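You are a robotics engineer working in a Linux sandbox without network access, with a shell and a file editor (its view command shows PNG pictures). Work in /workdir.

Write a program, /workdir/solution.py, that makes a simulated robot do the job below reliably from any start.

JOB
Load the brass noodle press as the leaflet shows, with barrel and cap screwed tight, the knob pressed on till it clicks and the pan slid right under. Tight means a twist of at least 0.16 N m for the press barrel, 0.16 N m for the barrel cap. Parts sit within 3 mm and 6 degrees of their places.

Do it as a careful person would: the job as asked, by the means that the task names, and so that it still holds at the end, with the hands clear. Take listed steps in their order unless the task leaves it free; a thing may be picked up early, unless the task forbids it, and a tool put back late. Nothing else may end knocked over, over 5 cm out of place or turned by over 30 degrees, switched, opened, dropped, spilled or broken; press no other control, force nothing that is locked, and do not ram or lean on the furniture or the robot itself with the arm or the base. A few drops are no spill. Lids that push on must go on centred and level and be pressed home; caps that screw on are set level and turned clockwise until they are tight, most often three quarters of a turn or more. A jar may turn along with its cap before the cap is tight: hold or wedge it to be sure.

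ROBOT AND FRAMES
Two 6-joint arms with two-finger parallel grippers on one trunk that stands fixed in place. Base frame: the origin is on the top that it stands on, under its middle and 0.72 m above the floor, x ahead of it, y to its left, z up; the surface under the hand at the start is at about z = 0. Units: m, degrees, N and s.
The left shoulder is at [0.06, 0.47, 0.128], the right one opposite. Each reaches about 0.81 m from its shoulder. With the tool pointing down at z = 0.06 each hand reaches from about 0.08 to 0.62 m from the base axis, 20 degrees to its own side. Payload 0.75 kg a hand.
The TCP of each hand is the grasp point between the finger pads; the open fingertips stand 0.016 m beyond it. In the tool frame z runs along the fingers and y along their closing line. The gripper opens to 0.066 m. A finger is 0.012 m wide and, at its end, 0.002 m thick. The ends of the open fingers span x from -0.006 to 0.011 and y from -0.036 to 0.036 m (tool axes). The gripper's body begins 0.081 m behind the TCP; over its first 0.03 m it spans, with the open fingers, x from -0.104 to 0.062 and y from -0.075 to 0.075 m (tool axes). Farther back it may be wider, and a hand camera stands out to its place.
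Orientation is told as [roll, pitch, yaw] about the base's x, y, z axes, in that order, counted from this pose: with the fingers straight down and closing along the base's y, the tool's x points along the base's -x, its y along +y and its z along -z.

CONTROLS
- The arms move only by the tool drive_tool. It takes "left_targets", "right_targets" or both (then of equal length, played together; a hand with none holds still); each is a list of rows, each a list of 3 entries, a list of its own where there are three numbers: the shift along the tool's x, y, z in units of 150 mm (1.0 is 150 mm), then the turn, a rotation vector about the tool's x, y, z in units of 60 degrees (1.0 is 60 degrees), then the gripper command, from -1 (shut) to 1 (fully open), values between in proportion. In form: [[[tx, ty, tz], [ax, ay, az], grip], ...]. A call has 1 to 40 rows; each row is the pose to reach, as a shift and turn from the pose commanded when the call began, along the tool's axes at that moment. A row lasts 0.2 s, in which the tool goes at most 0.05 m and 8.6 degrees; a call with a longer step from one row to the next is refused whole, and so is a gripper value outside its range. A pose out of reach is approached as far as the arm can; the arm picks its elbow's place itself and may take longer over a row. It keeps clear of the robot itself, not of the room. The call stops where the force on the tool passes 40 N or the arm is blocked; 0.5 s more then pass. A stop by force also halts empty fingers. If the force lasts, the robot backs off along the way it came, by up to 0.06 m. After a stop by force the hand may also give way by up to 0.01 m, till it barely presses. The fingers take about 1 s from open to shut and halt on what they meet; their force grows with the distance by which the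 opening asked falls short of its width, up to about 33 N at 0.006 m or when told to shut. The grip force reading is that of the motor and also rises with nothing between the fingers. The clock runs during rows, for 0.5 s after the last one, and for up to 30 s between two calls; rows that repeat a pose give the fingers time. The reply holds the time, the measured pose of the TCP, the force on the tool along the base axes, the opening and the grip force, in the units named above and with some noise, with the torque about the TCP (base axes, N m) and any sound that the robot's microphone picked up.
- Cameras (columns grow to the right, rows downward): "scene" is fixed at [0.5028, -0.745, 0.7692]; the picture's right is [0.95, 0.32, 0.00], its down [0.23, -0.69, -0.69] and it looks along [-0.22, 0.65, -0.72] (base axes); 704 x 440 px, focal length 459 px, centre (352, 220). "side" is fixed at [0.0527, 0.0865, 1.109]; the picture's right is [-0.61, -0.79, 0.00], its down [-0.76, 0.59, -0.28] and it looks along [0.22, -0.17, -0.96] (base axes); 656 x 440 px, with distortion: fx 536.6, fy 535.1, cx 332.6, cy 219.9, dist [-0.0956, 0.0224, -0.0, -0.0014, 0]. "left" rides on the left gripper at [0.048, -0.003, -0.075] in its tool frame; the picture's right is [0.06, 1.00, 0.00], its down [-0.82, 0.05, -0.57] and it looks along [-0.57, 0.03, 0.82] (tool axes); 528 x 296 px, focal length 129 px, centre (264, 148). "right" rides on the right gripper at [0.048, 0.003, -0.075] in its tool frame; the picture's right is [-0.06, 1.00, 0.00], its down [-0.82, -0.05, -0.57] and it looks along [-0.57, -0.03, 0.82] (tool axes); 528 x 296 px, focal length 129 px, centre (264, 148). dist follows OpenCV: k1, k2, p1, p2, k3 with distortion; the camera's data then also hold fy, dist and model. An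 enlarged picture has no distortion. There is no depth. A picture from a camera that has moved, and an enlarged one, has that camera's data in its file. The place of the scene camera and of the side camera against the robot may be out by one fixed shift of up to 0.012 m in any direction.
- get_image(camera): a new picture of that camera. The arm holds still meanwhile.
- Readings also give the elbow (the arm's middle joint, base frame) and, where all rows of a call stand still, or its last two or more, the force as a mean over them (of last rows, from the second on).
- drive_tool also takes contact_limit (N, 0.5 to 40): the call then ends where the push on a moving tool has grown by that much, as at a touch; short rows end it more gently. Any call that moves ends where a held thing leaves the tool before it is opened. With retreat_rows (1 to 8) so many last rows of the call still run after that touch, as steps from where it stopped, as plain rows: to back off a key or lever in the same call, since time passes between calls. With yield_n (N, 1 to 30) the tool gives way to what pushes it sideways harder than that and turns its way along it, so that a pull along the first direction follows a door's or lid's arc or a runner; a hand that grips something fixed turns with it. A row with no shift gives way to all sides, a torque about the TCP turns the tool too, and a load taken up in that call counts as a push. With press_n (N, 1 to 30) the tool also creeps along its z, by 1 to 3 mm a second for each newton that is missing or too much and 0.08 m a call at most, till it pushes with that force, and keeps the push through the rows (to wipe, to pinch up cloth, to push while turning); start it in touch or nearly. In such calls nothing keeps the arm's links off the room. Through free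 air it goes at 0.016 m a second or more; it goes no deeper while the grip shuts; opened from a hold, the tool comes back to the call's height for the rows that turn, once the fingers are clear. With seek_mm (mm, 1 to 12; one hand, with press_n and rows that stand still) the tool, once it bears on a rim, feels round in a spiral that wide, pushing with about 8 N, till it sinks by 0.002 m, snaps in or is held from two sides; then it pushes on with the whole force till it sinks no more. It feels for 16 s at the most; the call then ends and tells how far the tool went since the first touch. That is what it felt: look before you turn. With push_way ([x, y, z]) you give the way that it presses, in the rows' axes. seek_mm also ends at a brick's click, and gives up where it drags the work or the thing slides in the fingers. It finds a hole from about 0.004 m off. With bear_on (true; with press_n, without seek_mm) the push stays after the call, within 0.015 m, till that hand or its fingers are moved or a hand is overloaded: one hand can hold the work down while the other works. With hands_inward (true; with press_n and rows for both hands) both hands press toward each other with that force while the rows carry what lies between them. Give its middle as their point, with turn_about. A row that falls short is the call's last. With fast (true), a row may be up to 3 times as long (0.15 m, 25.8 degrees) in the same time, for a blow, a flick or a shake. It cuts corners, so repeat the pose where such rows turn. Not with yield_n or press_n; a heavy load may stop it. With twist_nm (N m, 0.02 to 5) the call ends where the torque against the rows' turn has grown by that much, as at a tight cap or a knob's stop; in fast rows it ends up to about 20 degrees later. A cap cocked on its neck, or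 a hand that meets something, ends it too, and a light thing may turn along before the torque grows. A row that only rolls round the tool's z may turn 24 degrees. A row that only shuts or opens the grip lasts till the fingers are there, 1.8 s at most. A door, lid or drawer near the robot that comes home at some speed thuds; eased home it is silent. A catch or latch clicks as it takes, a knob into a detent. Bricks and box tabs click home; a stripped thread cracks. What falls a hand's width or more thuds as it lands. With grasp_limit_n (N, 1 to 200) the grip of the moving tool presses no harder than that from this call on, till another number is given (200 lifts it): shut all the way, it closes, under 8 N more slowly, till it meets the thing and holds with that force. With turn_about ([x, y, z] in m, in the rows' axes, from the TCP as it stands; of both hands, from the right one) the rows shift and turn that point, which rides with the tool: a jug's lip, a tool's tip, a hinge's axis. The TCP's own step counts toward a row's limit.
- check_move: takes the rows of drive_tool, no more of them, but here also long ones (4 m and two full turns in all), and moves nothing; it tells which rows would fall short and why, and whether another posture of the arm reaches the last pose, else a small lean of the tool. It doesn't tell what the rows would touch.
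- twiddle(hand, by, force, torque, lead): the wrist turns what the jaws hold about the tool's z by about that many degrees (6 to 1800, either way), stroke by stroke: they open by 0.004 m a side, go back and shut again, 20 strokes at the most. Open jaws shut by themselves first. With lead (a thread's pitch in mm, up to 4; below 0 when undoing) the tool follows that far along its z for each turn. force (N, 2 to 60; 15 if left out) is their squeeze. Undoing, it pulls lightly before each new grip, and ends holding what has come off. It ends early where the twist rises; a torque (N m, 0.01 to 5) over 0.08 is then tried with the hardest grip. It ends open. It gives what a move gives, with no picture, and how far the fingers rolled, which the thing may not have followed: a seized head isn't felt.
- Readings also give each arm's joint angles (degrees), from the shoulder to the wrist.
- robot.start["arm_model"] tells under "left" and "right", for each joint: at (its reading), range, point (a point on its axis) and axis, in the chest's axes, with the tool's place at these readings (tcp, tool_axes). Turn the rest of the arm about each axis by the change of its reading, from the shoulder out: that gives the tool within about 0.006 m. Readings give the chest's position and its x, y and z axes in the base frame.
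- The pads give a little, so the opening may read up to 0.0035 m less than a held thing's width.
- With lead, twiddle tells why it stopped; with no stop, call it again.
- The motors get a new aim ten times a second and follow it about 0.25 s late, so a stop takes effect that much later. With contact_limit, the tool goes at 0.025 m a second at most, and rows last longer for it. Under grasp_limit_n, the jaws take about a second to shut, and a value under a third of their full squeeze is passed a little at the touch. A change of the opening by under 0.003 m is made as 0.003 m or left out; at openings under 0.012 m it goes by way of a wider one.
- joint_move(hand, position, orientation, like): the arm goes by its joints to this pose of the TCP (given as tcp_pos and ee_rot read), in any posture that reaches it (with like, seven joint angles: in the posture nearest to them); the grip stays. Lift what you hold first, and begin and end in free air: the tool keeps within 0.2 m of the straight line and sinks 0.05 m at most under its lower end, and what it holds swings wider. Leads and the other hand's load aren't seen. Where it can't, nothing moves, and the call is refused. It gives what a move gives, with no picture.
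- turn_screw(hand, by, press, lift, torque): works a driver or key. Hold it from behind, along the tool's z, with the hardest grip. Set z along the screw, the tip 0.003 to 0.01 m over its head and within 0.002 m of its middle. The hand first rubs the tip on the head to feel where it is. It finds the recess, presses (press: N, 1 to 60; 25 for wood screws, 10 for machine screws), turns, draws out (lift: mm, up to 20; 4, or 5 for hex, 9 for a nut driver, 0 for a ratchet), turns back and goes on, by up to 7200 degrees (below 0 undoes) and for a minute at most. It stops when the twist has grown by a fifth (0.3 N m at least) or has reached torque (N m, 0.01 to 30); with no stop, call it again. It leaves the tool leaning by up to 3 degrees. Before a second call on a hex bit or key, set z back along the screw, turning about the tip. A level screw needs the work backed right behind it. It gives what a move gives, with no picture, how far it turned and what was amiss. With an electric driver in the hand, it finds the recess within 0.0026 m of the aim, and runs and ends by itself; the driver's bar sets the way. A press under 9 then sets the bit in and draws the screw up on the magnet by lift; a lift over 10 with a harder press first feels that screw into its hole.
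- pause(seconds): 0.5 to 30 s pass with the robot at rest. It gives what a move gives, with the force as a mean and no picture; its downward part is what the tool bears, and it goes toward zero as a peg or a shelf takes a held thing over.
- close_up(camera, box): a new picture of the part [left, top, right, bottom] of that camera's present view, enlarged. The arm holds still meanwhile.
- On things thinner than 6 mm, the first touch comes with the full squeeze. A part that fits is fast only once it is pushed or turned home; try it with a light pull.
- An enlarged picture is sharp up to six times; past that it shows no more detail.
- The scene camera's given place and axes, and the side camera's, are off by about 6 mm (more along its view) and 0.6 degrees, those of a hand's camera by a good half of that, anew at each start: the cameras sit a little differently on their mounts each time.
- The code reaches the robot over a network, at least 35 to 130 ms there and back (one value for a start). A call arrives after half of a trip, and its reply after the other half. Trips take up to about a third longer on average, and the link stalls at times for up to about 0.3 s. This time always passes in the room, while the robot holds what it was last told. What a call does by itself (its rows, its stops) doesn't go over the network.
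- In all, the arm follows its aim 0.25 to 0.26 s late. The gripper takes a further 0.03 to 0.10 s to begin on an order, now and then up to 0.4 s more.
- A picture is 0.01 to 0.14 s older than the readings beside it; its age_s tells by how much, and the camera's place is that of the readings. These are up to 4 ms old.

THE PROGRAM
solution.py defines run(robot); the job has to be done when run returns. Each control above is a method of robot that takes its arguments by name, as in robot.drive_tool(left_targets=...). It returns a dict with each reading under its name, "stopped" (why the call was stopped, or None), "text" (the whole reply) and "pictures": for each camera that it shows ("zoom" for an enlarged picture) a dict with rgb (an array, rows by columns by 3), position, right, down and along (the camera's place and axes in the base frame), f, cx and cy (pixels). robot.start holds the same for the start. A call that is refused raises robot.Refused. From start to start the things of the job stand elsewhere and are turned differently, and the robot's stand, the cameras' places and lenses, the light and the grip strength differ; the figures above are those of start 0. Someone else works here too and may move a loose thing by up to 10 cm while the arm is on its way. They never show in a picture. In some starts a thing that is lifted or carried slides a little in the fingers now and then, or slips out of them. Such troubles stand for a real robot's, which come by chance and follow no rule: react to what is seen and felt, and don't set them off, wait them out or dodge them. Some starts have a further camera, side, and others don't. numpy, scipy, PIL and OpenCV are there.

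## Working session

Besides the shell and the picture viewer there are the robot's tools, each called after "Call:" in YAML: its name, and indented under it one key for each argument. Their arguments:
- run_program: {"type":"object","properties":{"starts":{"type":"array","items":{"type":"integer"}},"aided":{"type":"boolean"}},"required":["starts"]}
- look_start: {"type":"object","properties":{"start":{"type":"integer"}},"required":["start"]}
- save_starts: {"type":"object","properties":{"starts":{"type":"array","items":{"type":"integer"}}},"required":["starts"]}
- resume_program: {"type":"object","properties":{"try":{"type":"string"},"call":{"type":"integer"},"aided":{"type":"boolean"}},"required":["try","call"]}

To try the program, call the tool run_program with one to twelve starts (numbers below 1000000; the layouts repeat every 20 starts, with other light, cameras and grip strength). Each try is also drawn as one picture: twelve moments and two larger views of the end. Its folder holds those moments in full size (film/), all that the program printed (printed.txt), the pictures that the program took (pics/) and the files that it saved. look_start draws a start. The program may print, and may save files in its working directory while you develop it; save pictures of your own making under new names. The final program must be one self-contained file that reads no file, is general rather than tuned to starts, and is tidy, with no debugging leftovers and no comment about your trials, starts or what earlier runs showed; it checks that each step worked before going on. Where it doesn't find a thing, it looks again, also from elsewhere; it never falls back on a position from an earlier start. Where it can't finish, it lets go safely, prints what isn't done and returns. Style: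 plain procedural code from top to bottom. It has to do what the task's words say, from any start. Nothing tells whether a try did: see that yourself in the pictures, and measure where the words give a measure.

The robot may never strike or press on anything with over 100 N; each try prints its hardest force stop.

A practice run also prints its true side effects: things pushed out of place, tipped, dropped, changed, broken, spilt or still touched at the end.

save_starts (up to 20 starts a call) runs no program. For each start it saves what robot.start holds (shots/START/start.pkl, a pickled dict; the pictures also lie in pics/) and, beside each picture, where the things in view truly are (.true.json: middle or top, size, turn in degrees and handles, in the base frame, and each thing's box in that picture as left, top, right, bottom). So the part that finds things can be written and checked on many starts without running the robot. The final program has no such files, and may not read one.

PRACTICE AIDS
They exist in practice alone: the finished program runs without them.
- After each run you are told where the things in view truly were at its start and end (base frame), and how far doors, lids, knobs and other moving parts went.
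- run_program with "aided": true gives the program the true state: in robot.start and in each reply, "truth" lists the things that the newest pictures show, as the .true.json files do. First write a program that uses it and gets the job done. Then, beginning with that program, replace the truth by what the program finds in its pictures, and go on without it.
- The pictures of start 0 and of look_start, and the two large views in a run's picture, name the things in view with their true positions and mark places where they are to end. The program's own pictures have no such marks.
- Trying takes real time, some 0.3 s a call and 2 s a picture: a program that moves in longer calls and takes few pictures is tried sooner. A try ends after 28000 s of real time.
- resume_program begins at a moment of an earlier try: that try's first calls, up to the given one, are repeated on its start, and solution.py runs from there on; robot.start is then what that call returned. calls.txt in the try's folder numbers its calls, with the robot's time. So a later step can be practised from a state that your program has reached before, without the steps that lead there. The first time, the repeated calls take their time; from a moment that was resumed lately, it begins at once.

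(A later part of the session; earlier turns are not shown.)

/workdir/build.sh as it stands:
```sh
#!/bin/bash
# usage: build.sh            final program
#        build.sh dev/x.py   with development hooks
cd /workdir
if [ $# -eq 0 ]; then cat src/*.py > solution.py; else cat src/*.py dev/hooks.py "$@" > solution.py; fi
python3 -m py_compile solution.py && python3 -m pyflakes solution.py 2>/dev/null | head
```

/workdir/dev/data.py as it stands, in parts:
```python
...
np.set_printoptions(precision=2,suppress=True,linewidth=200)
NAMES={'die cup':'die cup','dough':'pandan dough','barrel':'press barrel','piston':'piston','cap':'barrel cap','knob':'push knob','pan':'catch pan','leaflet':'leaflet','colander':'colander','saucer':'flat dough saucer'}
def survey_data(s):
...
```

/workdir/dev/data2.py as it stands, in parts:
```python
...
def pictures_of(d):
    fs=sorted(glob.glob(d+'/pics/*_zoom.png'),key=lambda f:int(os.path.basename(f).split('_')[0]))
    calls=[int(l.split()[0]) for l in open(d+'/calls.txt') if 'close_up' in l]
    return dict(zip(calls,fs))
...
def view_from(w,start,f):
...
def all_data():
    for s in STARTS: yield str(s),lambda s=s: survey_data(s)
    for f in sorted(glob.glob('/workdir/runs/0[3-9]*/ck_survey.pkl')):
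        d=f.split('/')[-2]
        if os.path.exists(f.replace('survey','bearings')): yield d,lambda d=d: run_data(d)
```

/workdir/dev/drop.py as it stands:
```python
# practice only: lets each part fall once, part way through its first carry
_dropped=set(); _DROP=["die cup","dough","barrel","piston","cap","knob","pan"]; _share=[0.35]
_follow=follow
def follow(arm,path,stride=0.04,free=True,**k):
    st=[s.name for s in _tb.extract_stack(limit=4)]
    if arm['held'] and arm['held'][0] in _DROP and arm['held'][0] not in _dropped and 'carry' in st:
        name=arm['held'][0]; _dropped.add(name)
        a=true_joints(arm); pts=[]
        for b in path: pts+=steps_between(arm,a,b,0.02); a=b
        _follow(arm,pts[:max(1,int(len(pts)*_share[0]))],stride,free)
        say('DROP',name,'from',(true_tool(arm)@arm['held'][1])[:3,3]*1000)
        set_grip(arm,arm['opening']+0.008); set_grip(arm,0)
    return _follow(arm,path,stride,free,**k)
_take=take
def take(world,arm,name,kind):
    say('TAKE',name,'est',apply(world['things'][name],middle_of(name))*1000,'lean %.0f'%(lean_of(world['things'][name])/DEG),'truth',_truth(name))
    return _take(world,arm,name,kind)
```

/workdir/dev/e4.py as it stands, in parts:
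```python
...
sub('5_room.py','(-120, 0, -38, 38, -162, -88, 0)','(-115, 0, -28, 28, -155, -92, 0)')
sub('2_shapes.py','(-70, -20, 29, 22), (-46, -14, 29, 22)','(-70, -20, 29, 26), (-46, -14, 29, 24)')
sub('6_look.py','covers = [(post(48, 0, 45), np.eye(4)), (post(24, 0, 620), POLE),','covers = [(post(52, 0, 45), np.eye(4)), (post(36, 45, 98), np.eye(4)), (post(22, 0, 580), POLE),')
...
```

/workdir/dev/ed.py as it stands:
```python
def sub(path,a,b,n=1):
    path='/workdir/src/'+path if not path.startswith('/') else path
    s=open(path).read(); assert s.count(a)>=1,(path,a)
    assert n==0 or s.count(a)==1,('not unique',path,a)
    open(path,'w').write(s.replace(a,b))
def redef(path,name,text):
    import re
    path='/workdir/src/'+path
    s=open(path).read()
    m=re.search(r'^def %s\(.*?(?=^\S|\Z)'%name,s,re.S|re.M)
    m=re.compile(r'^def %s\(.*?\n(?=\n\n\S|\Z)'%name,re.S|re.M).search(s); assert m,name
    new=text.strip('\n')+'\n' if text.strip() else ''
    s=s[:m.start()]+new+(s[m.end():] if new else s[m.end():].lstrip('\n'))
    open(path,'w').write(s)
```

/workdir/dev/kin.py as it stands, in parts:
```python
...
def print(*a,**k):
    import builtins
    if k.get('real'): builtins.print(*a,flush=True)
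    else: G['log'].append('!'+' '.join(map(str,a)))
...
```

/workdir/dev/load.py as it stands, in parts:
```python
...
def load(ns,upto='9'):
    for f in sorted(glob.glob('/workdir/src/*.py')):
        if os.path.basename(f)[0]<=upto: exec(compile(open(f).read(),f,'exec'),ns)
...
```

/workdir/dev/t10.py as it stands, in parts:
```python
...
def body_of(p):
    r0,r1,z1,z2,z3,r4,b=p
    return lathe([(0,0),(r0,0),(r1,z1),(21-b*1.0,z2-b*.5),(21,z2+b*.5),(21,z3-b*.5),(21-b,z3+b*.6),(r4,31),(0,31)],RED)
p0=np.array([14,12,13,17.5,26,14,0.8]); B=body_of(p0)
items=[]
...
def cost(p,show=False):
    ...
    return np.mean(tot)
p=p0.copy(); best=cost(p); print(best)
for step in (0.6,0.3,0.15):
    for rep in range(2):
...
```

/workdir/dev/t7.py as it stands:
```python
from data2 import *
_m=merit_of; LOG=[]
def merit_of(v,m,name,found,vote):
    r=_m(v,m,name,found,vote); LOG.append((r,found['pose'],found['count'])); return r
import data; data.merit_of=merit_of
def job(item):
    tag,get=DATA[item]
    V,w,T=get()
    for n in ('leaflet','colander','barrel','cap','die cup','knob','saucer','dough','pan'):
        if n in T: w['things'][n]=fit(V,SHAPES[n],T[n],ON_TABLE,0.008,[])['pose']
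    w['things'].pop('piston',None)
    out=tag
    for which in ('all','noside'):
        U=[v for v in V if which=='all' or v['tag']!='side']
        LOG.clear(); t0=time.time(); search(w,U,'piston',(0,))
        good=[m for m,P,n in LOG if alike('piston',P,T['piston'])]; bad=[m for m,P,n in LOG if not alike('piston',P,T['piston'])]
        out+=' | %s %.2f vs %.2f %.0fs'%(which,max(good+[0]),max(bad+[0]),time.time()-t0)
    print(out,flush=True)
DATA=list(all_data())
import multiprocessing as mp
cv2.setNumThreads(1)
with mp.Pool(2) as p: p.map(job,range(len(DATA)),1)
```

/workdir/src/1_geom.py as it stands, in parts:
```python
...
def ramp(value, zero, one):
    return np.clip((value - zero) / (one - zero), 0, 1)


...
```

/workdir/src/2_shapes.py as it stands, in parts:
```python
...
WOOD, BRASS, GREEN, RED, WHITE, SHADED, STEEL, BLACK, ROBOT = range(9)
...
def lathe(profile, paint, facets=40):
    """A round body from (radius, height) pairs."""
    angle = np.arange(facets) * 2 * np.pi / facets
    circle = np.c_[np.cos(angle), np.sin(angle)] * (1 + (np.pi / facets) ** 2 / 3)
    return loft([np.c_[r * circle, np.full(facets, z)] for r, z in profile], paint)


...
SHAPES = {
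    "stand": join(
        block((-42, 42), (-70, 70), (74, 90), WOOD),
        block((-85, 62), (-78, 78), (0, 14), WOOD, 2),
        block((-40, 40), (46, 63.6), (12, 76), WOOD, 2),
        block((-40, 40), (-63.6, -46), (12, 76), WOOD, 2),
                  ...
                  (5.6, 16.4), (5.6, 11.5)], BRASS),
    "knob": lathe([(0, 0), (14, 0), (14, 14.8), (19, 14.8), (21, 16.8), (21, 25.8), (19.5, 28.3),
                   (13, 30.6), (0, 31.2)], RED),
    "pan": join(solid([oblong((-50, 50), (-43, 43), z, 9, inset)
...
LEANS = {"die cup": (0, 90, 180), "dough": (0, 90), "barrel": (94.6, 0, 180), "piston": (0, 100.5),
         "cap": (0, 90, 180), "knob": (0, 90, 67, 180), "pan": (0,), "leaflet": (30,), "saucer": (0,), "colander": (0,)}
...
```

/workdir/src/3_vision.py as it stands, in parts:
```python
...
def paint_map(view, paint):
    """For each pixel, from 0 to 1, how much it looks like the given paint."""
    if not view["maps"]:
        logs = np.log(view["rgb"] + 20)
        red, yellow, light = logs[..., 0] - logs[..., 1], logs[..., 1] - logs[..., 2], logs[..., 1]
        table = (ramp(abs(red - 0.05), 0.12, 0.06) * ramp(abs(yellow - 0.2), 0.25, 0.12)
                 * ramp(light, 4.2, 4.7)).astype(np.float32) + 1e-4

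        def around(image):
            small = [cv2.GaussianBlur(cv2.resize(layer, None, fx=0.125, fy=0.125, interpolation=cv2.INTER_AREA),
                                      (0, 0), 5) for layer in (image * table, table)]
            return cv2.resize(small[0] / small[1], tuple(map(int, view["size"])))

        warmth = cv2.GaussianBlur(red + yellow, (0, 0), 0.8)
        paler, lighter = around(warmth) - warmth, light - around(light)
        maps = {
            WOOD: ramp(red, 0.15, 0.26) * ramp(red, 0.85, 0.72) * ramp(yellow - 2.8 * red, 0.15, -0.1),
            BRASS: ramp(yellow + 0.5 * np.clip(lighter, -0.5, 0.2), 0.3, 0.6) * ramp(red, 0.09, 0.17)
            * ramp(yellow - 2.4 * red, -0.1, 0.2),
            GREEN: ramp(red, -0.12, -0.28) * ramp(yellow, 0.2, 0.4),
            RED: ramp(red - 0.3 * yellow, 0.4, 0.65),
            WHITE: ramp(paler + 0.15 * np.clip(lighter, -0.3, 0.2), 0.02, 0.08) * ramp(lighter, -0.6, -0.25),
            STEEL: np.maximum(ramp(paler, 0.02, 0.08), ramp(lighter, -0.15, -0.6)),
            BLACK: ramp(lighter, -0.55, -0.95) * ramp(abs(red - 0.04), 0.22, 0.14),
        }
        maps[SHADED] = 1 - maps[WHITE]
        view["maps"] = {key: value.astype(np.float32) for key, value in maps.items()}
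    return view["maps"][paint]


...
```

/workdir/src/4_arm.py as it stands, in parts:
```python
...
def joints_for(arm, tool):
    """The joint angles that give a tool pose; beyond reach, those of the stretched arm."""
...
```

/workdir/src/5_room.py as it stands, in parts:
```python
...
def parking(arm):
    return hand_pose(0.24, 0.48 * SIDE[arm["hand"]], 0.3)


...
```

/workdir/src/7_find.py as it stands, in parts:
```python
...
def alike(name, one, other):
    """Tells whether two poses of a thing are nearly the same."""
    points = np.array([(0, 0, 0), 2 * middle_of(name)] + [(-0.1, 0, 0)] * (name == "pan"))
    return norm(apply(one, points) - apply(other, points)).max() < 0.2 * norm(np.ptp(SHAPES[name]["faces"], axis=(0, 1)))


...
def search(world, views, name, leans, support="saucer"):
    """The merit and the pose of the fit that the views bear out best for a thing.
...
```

View /workdir/dev/a.png

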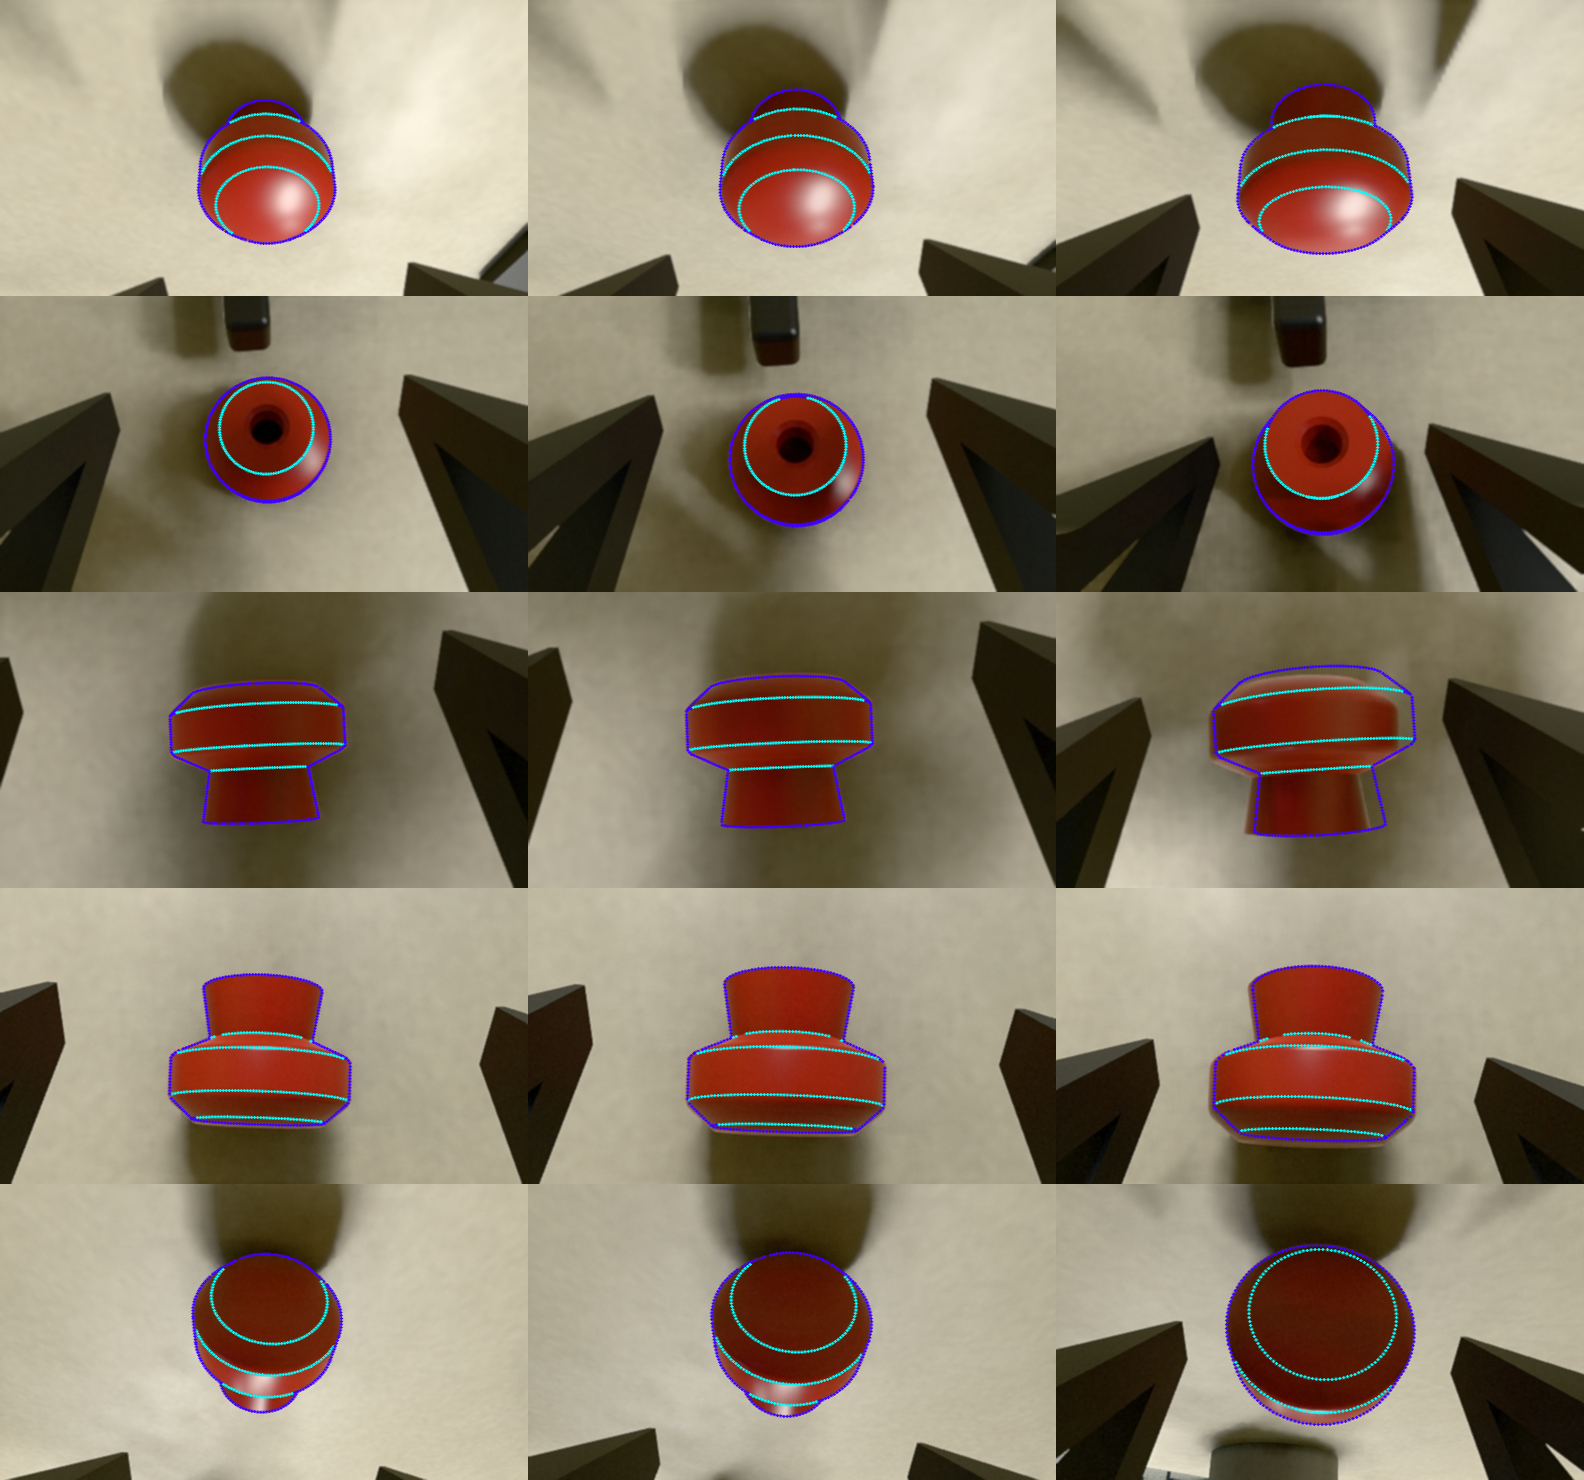

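```bash
cd /workdir/dev && cat > e1.py <<'EOF'
from ed import *
sub('2_shapes.py','''lathe([(0, 0), (14, 0), (14, 14.8), (19, 14.8), (21, 16.8), (21, 25.8), (19.5, 28.3),
                   (13, 30.6), (0, 31.2)], RED),''','''lathe([(0, 0), (14, 0), (12, 12.2), (20.2, 16.2), (21, 17.2), (21, 25.8), (20.2, 26.9),
                   (15.6, 30.6), (14, 31), (0, 31)], RED),''')
EOF
python3 e1.py; cat > t11.py <<'EOF'
from data2 import *
import data
cv2.setNumThreads(1)
d='/workdir/runs/048_start66'
w,n,start=pickle.load(open(d+'/ck_cap.pkl','rb')); P=pictures_of(d)
for a in w['arms'].values(): a['read']=joints_for(a,parking(a))-a['offsets']
v=view_from(w,start,P[961]); L=np.log(v['rgb']+20); red,yel=L[...,0]-L[...,1],L[...,1]-L[...,2]
print(red[120,148:172]); print(yel[120,148:172]); print(L[120,148:172,1])
print(red[120,325:349]); print(yel[120,325:349]); print(L[120,325:349,1])
v=view_from(w,start,P[1002]); L=np.log(v['rgb']+20); red,yel=L[...,0]-L[...,1],L[...,1]-L[...,2]
print(red[200,148:172]); print(yel[200,148:172]); print(L[200,148:172,1])
print(red[240:268,260]); print(yel[240:268,260]); print(L[240:268,260,1])
EOF
python3 t11.py; cat t7.log
```

```text
[0.08 0.08 0.08 0.09 0.11 0.14 0.2  0.29 0.38 0.47 0.55 0.62 0.67 0.72 0.77 0.81 0.86 0.88 0.9  0.93 0.96 0.99 0.99 1.  ]
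[0.26 0.26 0.26 0.26 0.26 0.27 0.3  0.35 0.41 0.46 0.5  0.51 0.52 0.5  0.49 0.48 0.49 0.47 0.44 0.44 0.43 0.43 0.42 0.41]
[4.56 4.56 4.56 4.57 4.57 4.52 4.4  4.25 4.1  3.97 3.88 3.81 3.75 3.72 3.68 3.64 3.6  3.57 3.56 3.54 3.5  3.47 3.48 3.47]
[1.07 1.06 1.07 1.07 1.07 1.07 1.06 1.06 1.02 0.97 0.92 0.85 0.77 0.7  0.62 0.52 0.39 0.27 0.18 0.13 0.11 0.1  0.1  0.1 ]
[0.44 0.43 0.42 0.44 0.45 0.44 0.44 0.46 0.49 0.49 0.51 0.53 0.55 0.55 0.53 0.46 0.4  0.36 0.35 0.34 0.33 0.33 0.32 0.32]
[3.53 3.53 3.53 3.52 3.52 3.52 3.51 3.49 3.51 3.55 3.59 3.64 3.71 3.8  3.9  4.03 4.21 4.35 4.42 4.45 4.47 4.49 4.5  4.5 ]
[0.05 0.06 0.06 0.07 0.12 0.21 0.31 0.41 0.51 0.61 0.72 0.84 0.96 1.05 1.1  1.12 1.15 1.19 1.22 1.25 1.27 1.28 1.28 1.29]
[0.16 0.16 0.16 0.17 0.19 0.22 0.26 0.29 0.31 0.34 0.39 0.45 0.52 0.54 0.52 0.48 0.47 0.49 0.49 0.48 0.49 0.49 0.51 0.51]
[5.07 5.07 5.07 5.04 4.91 4.69 4.49 4.34 4.23 4.13 4.02 3.88 3.77 3.7  3.67 3.67 3.67 3.64 3.61 3.59 3.57 3.56 3.56 3.55]
[0.72 0.71 0.7  0.68 0.66 0.64 0.65 0.65 0.63 0.6  0.56 0.52 0.46 0.4  0.35 0.32 0.31 0.32 0.32 0.3  0.3  0.24 0.19 0.2  0.19 0.19 0.18 0.19]
[0.48 0.49 0.5  0.52 0.52 0.52 0.51 0.51 0.5  0.5  0.49 0.48 0.47 0.46 0.43 0.41 0.45 0.5  0.5  0.48 0.56 0.6  0.58 0.55 0.54 0.56 0.57 0.57]
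[3.61 3.63 3.65 3.67 3.7  3.73 3.74 3.74 3.77 3.8  3.84 3.88 3.94 4.02 4.11 4.19 4.18 4.15 4.14 4.07 3.76 3.61 3.61 3.65 3.66 3.65 3.66 3.67]
20 | all 0.65 vs 0.23 16s | noside 0.64 vs 0.18 20s
21 | all 0.61 vs 0.15 24s | noside 0.62 vs 0.15 26s
2 | all 0.64 vs 0.17 36s | noside 0.60 vs 0.11 33s
23 | all 0.66 vs 0.17 31s | noside 0.65 vs 0.13 34s
24 | all 0.62 vs 0.20 34s | noside 0.60 vs 0.17 28s
25 | all 0.60 vs 0.20 36s | noside 0.53 vs 0.33 26s
26 | all 0.56 vs 0.23 34s | noside 0.54 vs 0.20 15s
27 | all 0.68 vs 0.16 34s | noside 0.66 vs 0.19 16s
```

```bash
cd /workdir/dev && cat > e1.py <<'EOF'
from ed import *
sub('3_vision.py','RED: ramp(red - 0.3 * yellow, 0.4, 0.65),','RED: ramp(red - 0.3 * yellow, 0.1, 0.6),')
EOF
python3 e1.py; python3 - <<'EOF'
s=open('/workdir/dev/t10.py').read()
s=s.replace("p=p0.copy(); best=cost(p); print(best)","p=np.array([14,12,12.25,16.6,26.3,15.65,0.8]); best=cost(p); print(best)").replace("for step in (0.6,0.3,0.15)","for step in (0.3,0.15)").replace("B=body_of(p0)","B=SHAPES['knob']")
open('/workdir/dev/t10.py','w').write(s)
EOF
time python3 t10.py; cat t7.log
```

```text
860 0.96 old 0.96 222
865 0.96 old 0.96 247
871 0.95 old 0.95 259
909 0.88 old 0.91 171
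915 0.81 old 0.81 192
923 0.78 old 0.78 176
945 0.83 old 0.87 291
953 0.79 old 0.80 309
961 0.79 old 0.84 311
990 0.95 old 0.96 299
995 0.94 old 0.94 326
1002 0.86 old 0.87 320
1031 0.93 old 0.93 242
1035 0.94 old 0.94 254
1042 0.96 old 0.96 248
0.13802933224752542
0.3 [14.   12.   12.25 16.6  26.3  15.65  0.8 ] 0.13802933224752542
0.3 [14.   12.   12.25 16.6  26.3  15.65  0.8 ] 0.13802933224752542
0.15 [14.   12.   12.25 16.6  26.3  15.65  0.8 ] 0.13802933224752542
0.15 [14.   12.   12.25 16.6  26.3  15.65  0.8 ] 0.13802933224752542
0.95 0.95 0.91 0.92 0.84 0.79 0.88 0.85 0.69 0.90 0.90 0.83 0.95 0.93 0.96 20 | all 0.65 vs 0.23 16s | noside 0.64 vs 0.18 20s
21 | all 0.61 vs 0.15 24s | noside 0.62 vs 0.15 26s
2 | all 0.64 vs 0.17 36s | noside 0.60 vs 0.11 33s
23 | all 0.66 vs 0.17 31s | noside 0.65 vs 0.13 34s
24 | all 0.62 vs 0.20 34s | noside 0.60 vs 0.17 28s
25 | all 0.60 vs 0.20 36s | noside 0.53 vs 0.33 26s
26 | all 0.56 vs 0.23 34s | noside 0.54 vs 0.20 15s
27 | all 0.68 vs 0.16 34s | noside 0.66 vs 0.19 16s
28 | all 0.60 vs 0.20 14s | noside 0.56 vs 0.18 10s
29 | all 0.53 vs 0.17 13s | noside 0.47 vs 0.12 18s
30 | all 0.52 vs 0.25 28s | noside 0.51 vs 0.22 29s
31 | all 0.64 vs 0.22 35s | noside 0.64 vs 0.10 25s
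real	2m11.226s
user	1m36.057s
sys	0m0.186s
```

```bash
cd /workdir/dev && while pgrep -f t7.py >/dev/null; do sleep 5; done; cat t7.log | tail -26
```

```text
31 | all 0.64 vs 0.22 35s | noside 0.64 vs 0.10 25s
32 | all 0.68 vs 0.22 36s | noside 0.66 vs 0.24 26s
33 | all 0.59 vs 0.24 36s | noside 0.56 vs 0.25 16s
34 | all 0.71 vs 0.29 16s | noside 0.69 vs 0.29 14s
35 | all 0.70 vs 0.10 14s | noside 0.69 vs 0.18 18s
36 | all 0.55 vs 0.15 16s | noside 0.52 vs 0.10 17s
37 | all 0.63 vs 0.13 19s | noside 0.63 vs 0.08 16s
38 | all 0.68 vs 0.07 22s | noside 0.69 vs 0.07 16s
39 | all 0.67 vs 0.19 19s | noside 0.61 vs 0.27 16s
034_start42 | all 0.69 vs 0.24 15s | noside 0.67 vs 0.21 14s
035_start40 | all 0.63 vs 0.26 18s | noside 0.58 vs 0.15 14s
035_start43 | all 0.67 vs 0.33 13s | noside 0.66 vs 0.16 13s
035_start41 | all 0.66 vs 0.23 16s | noside 0.66 vs 0.23 15s
035_start44 | all 0.66 vs 0.29 17s | noside 0.63 vs 0.28 11s
037_start41 | all 0.66 vs 0.26 17s | noside 0.66 vs 0.26 13s
037_start43 | all 0.64 vs 0.30 13s | noside 0.63 vs 0.24 14s
037_start49 | all 0.64 vs 0.14 15s | noside 0.62 vs 0.14 14s
037_start50 | all 0.67 vs 0.29 13s | noside 0.66 vs 0.27 12s
046_start61 | all 0.59 vs 0.23 14s | noside 0.55 vs 0.23 13s
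046_start65 | all 0.51 vs 0.22 18s | noside 0.53 vs 0.16 13s
046_start64 | all 0.43 vs 0.18 18s | noside 0.51 vs 0.18 15s
046_start66 | all 0.62 vs 0.25 20s | noside 0.60 vs 0.17 14s
046_start67 | all 0.67 vs 0.27 21s | noside 0.65 vs 0.20 18s
046_start68 | all 0.58 vs 0.19 27s | noside 0.56 vs 0.12 18s
048_start66 | all 0.66 vs 0.25 24s | noside 0.63 vs 0.20 19s
048_start71 | all 0.64 vs 0.20 12s | noside 0.64 vs 0.20 8s
```

```bash
cd /workdir/dev && cat > t12.py <<'EOF'
from data2 import *
_m=merit_of; LOG=[]
def merit_of(v,m,name,found,vote):
    r=_m(v,m,name,found,vote); LOG.append((r,found['pose'],found['count'])); return r
import data; data.merit_of=merit_of
def job(item):
    tag,get=DATA[item]
    V,w,T=get(); out=tag
    for name in sys.argv[1].split(','):
        w['things']={'stand':w['things']['stand']}
        order=["leaflet", "colander", "barrel", "cap", "die cup", "knob", "saucer", "dough", "pan", "piston"]
        for n in order[:order.index(name)]:
            if n in T: w['things'][n]=T[n]
        LOG.clear(); t0=time.time(); search(w,V,name,LEANS[name][:1])
        good=[m for m,P,n in LOG if alike(name,P,T[name])]; bad=[m for m,P,n in LOG if not alike(name,P,T[name])]
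        out+=' | %s %.2f vs %.2f %.0fs'%(name,max(good+[0]),max(bad+[0]),time.time()-t0)
    print(out,flush=True)
DATA=list(all_data())
import multiprocessing as mp
cv2.setNumThreads(1)
with mp.Pool(2) as p: p.map(job,range(len(DATA)),1)
EOF
time python3 t12.py knob | paste - - - ; cd .. && ./build.sh dev/dbg.py dev/whole.py dev/drop.py
```

```text
20 | knob 0.84 vs 0.00 1s	21 | knob 0.87 vs 0.00 1s	2 | knob 0.88 vs 0.00 1s
23 | knob 0.86 vs 0.00 1s	24 | knob 0.86 vs 0.00 1s	25 | knob 0.87 vs 0.00 1s
26 | knob 0.84 vs 0.00 1s	27 | knob 0.88 vs 0.00 1s	28 | knob 0.78 vs 0.00 1s
29 | knob 0.83 vs 0.00 1s	30 | knob 0.82 vs 0.00 1s	31 | knob 0.87 vs 0.00 1s
32 | knob 0.88 vs 0.00 1s	33 | knob 0.86 vs 0.00 2s	34 | knob 0.85 vs 0.00 1s
35 | knob 0.86 vs 0.00 2s	36 | knob 0.77 vs 0.00 2s	37 | knob 0.85 vs 0.00 2s
38 | knob 0.88 vs 0.00 2s	39 | knob 0.80 vs 0.00 2s	034_start42 | knob 0.88 vs 0.00 2s
035_start40 | knob 0.87 vs 0.00 1s	035_start41 | knob 0.77 vs 0.00 1s	035_start43 | knob 0.88 vs 0.00 1s
035_start44 | knob 0.86 vs 0.00 2s	037_start41 | knob 0.77 vs 0.00 1s	037_start43 | knob 0.88 vs 0.00 1s
037_start49 | knob 0.84 vs 0.00 1s	037_start50 | knob 0.84 vs 0.00 1s	046_start61 | knob 0.85 vs 0.00 1s
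046_start64 | knob 0.70 vs 0.00 2s	046_start65 | knob 0.84 vs 0.00 1s	046_start66 | knob 0.83 vs 0.00 2s
046_start67 | knob 0.88 vs 0.00 2s	046_start68 | knob 0.86 vs 0.00 1s	048_start66 | knob 0.84 vs 0.00 1s
048_start71 | knob 0.85 vs 0.00 1s		
real	0m31.200s
user	0m52.713s
sys	0m2.069s
```

Call:
run_program:
  starts: [71,60]
  aided: true

```text
start 71: the program ran to its end; ended at 1510 s after 1305 calls; force stops 0; side effects: none; picture: runs/049_start71/film.png
truly, at the start (base frame, m): die cup middle [0.263, 0.108, 0.009], turned 34.0 degrees; pandan dough middle [0.413, 0.262, 0.023], turned 166.0 degrees; piston middle [0.349, -0.257, 0.044], turned 146.0 degrees; catch pan middle [0.321, -0.377, 0.02], turned -96.0 degrees; press barrel middle [0.465, -0.008, 0.026], turned 35.0 degrees; barrel cap middle [0.219, -0.166, 0.009], turned 133.0 degrees; push knob middle [0.07, -0.186, 0.016], turned 109.0 degrees; colander middle [0.62, 0.39, 0.063], turned -82.0 degrees; flat dough saucer middle [0.24, 0.25, 0.003], turned -90.0 degrees; leaflet middle [0.633, -0.035, 0.133], turned -90.0 degrees
truly, at the end (base frame, m): die cup middle [0.33, -0.05, 0.099], turned -10.0 degrees; pandan dough middle [0.331, -0.05, 0.116], turned -165.0 degrees; piston middle [0.331, -0.051, 0.182], turned 30.0 degrees; catch pan middle [0.302, -0.05, 0.034], turned -90.0 degrees; press barrel middle [0.33, -0.05, 0.13], turned -29.0 degrees; barrel cap middle [0.33, -0.05, 0.169], turned 123.0 degrees; push knob middle [0.331, -0.051, 0.23], turned 114.0 degrees; flat dough saucer middle [0.24, 0.25, 0.003], turned -90.0 degrees
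Setback: the die cup slipped out of the fingers.
Setback: the dough slipped out of the fingers.
Setback: the barrel slipped out of the fingers.
Setback: the piston slipped out of the fingers.
Setback: the cap slipped out of the fingers.
Setback: the knob slipped out of the fingers.
Setback: the fingers do not get round the knob.
Setback: the fingers do not get round the knob.
Setback: the fingers do not get round the knob.
Setback: the fingers do not get round the knob.
Setback: the pan slipped out of the fingers.
The press is loaded.

start 60: the program ran to its end; ended at 508 s after 449 calls; force stops 0; side effects: none; picture: runs/049_start60/film.png
truly, at the start (base frame, m): die cup middle [0.118, -0.005, 0.009], turned 62.0 degrees; pandan dough middle [0.218, 0.289, 0.023], turned 11.0 degrees; piston middle [0.164, -0.271, 0.044], turned 170.0 degrees; catch pan middle [0.469, -0.33, 0.02], turned 157.0 degrees; press barrel middle [0.478, 0.2, 0.026], turned 30.0 degrees; barrel cap middle [0.316, -0.121, 0.009], turned -36.0 degrees; push knob middle [0.478, -0.156, 0.016], turned -50.0 degrees; flat dough saucer middle [0.29, 0.35, 0.003], turned -90.0 degrees; leaflet middle [0.681, 0.077, 0.133], turned -86.0 degrees
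truly, at the end (base frame, m): die cup middle [0.38, 0.05, 0.099], turned 71.0 degrees; pandan dough middle [0.38, 0.051, 0.116], turned -2.0 degrees; piston middle [0.164, -0.271, 0.044], turned 170.0 degrees; catch pan middle [0.469, -0.33, 0.02], turned 157.0 degrees; press barrel middle [0.63, 0.4, 0.026], turned 57.0 degrees; barrel cap middle [0.316, -0.121, 0.009], turned -36.0 degrees; push knob middle [0.478, -0.156, 0.016], turned -50.0 degrees; flat dough saucer middle [0.29, 0.35, 0.003], turned -90.0 degrees
Setback: the die cup is not where it was.
Setback: the die cup slipped out of the fingers.
Setback: the dough slipped out of the fingers.
Setback: the barrel slipped out of the fingers.
Setback: no hand can take the barrel from where it is.
Setback: no hand can take the barrel from where it is.
Setback: no hand can take the barrel from where it is.
Setback: no hand can take the barrel from where it is.
Setback: no hand can take the barrel from where it is.
Setback: no hand can take the barrel from where it is.
Setback: no hand can take the barrel from where it is.
Stopping: the barrel could not be fitted. Not fitted: barrel, piston, cap, knob, pan
```

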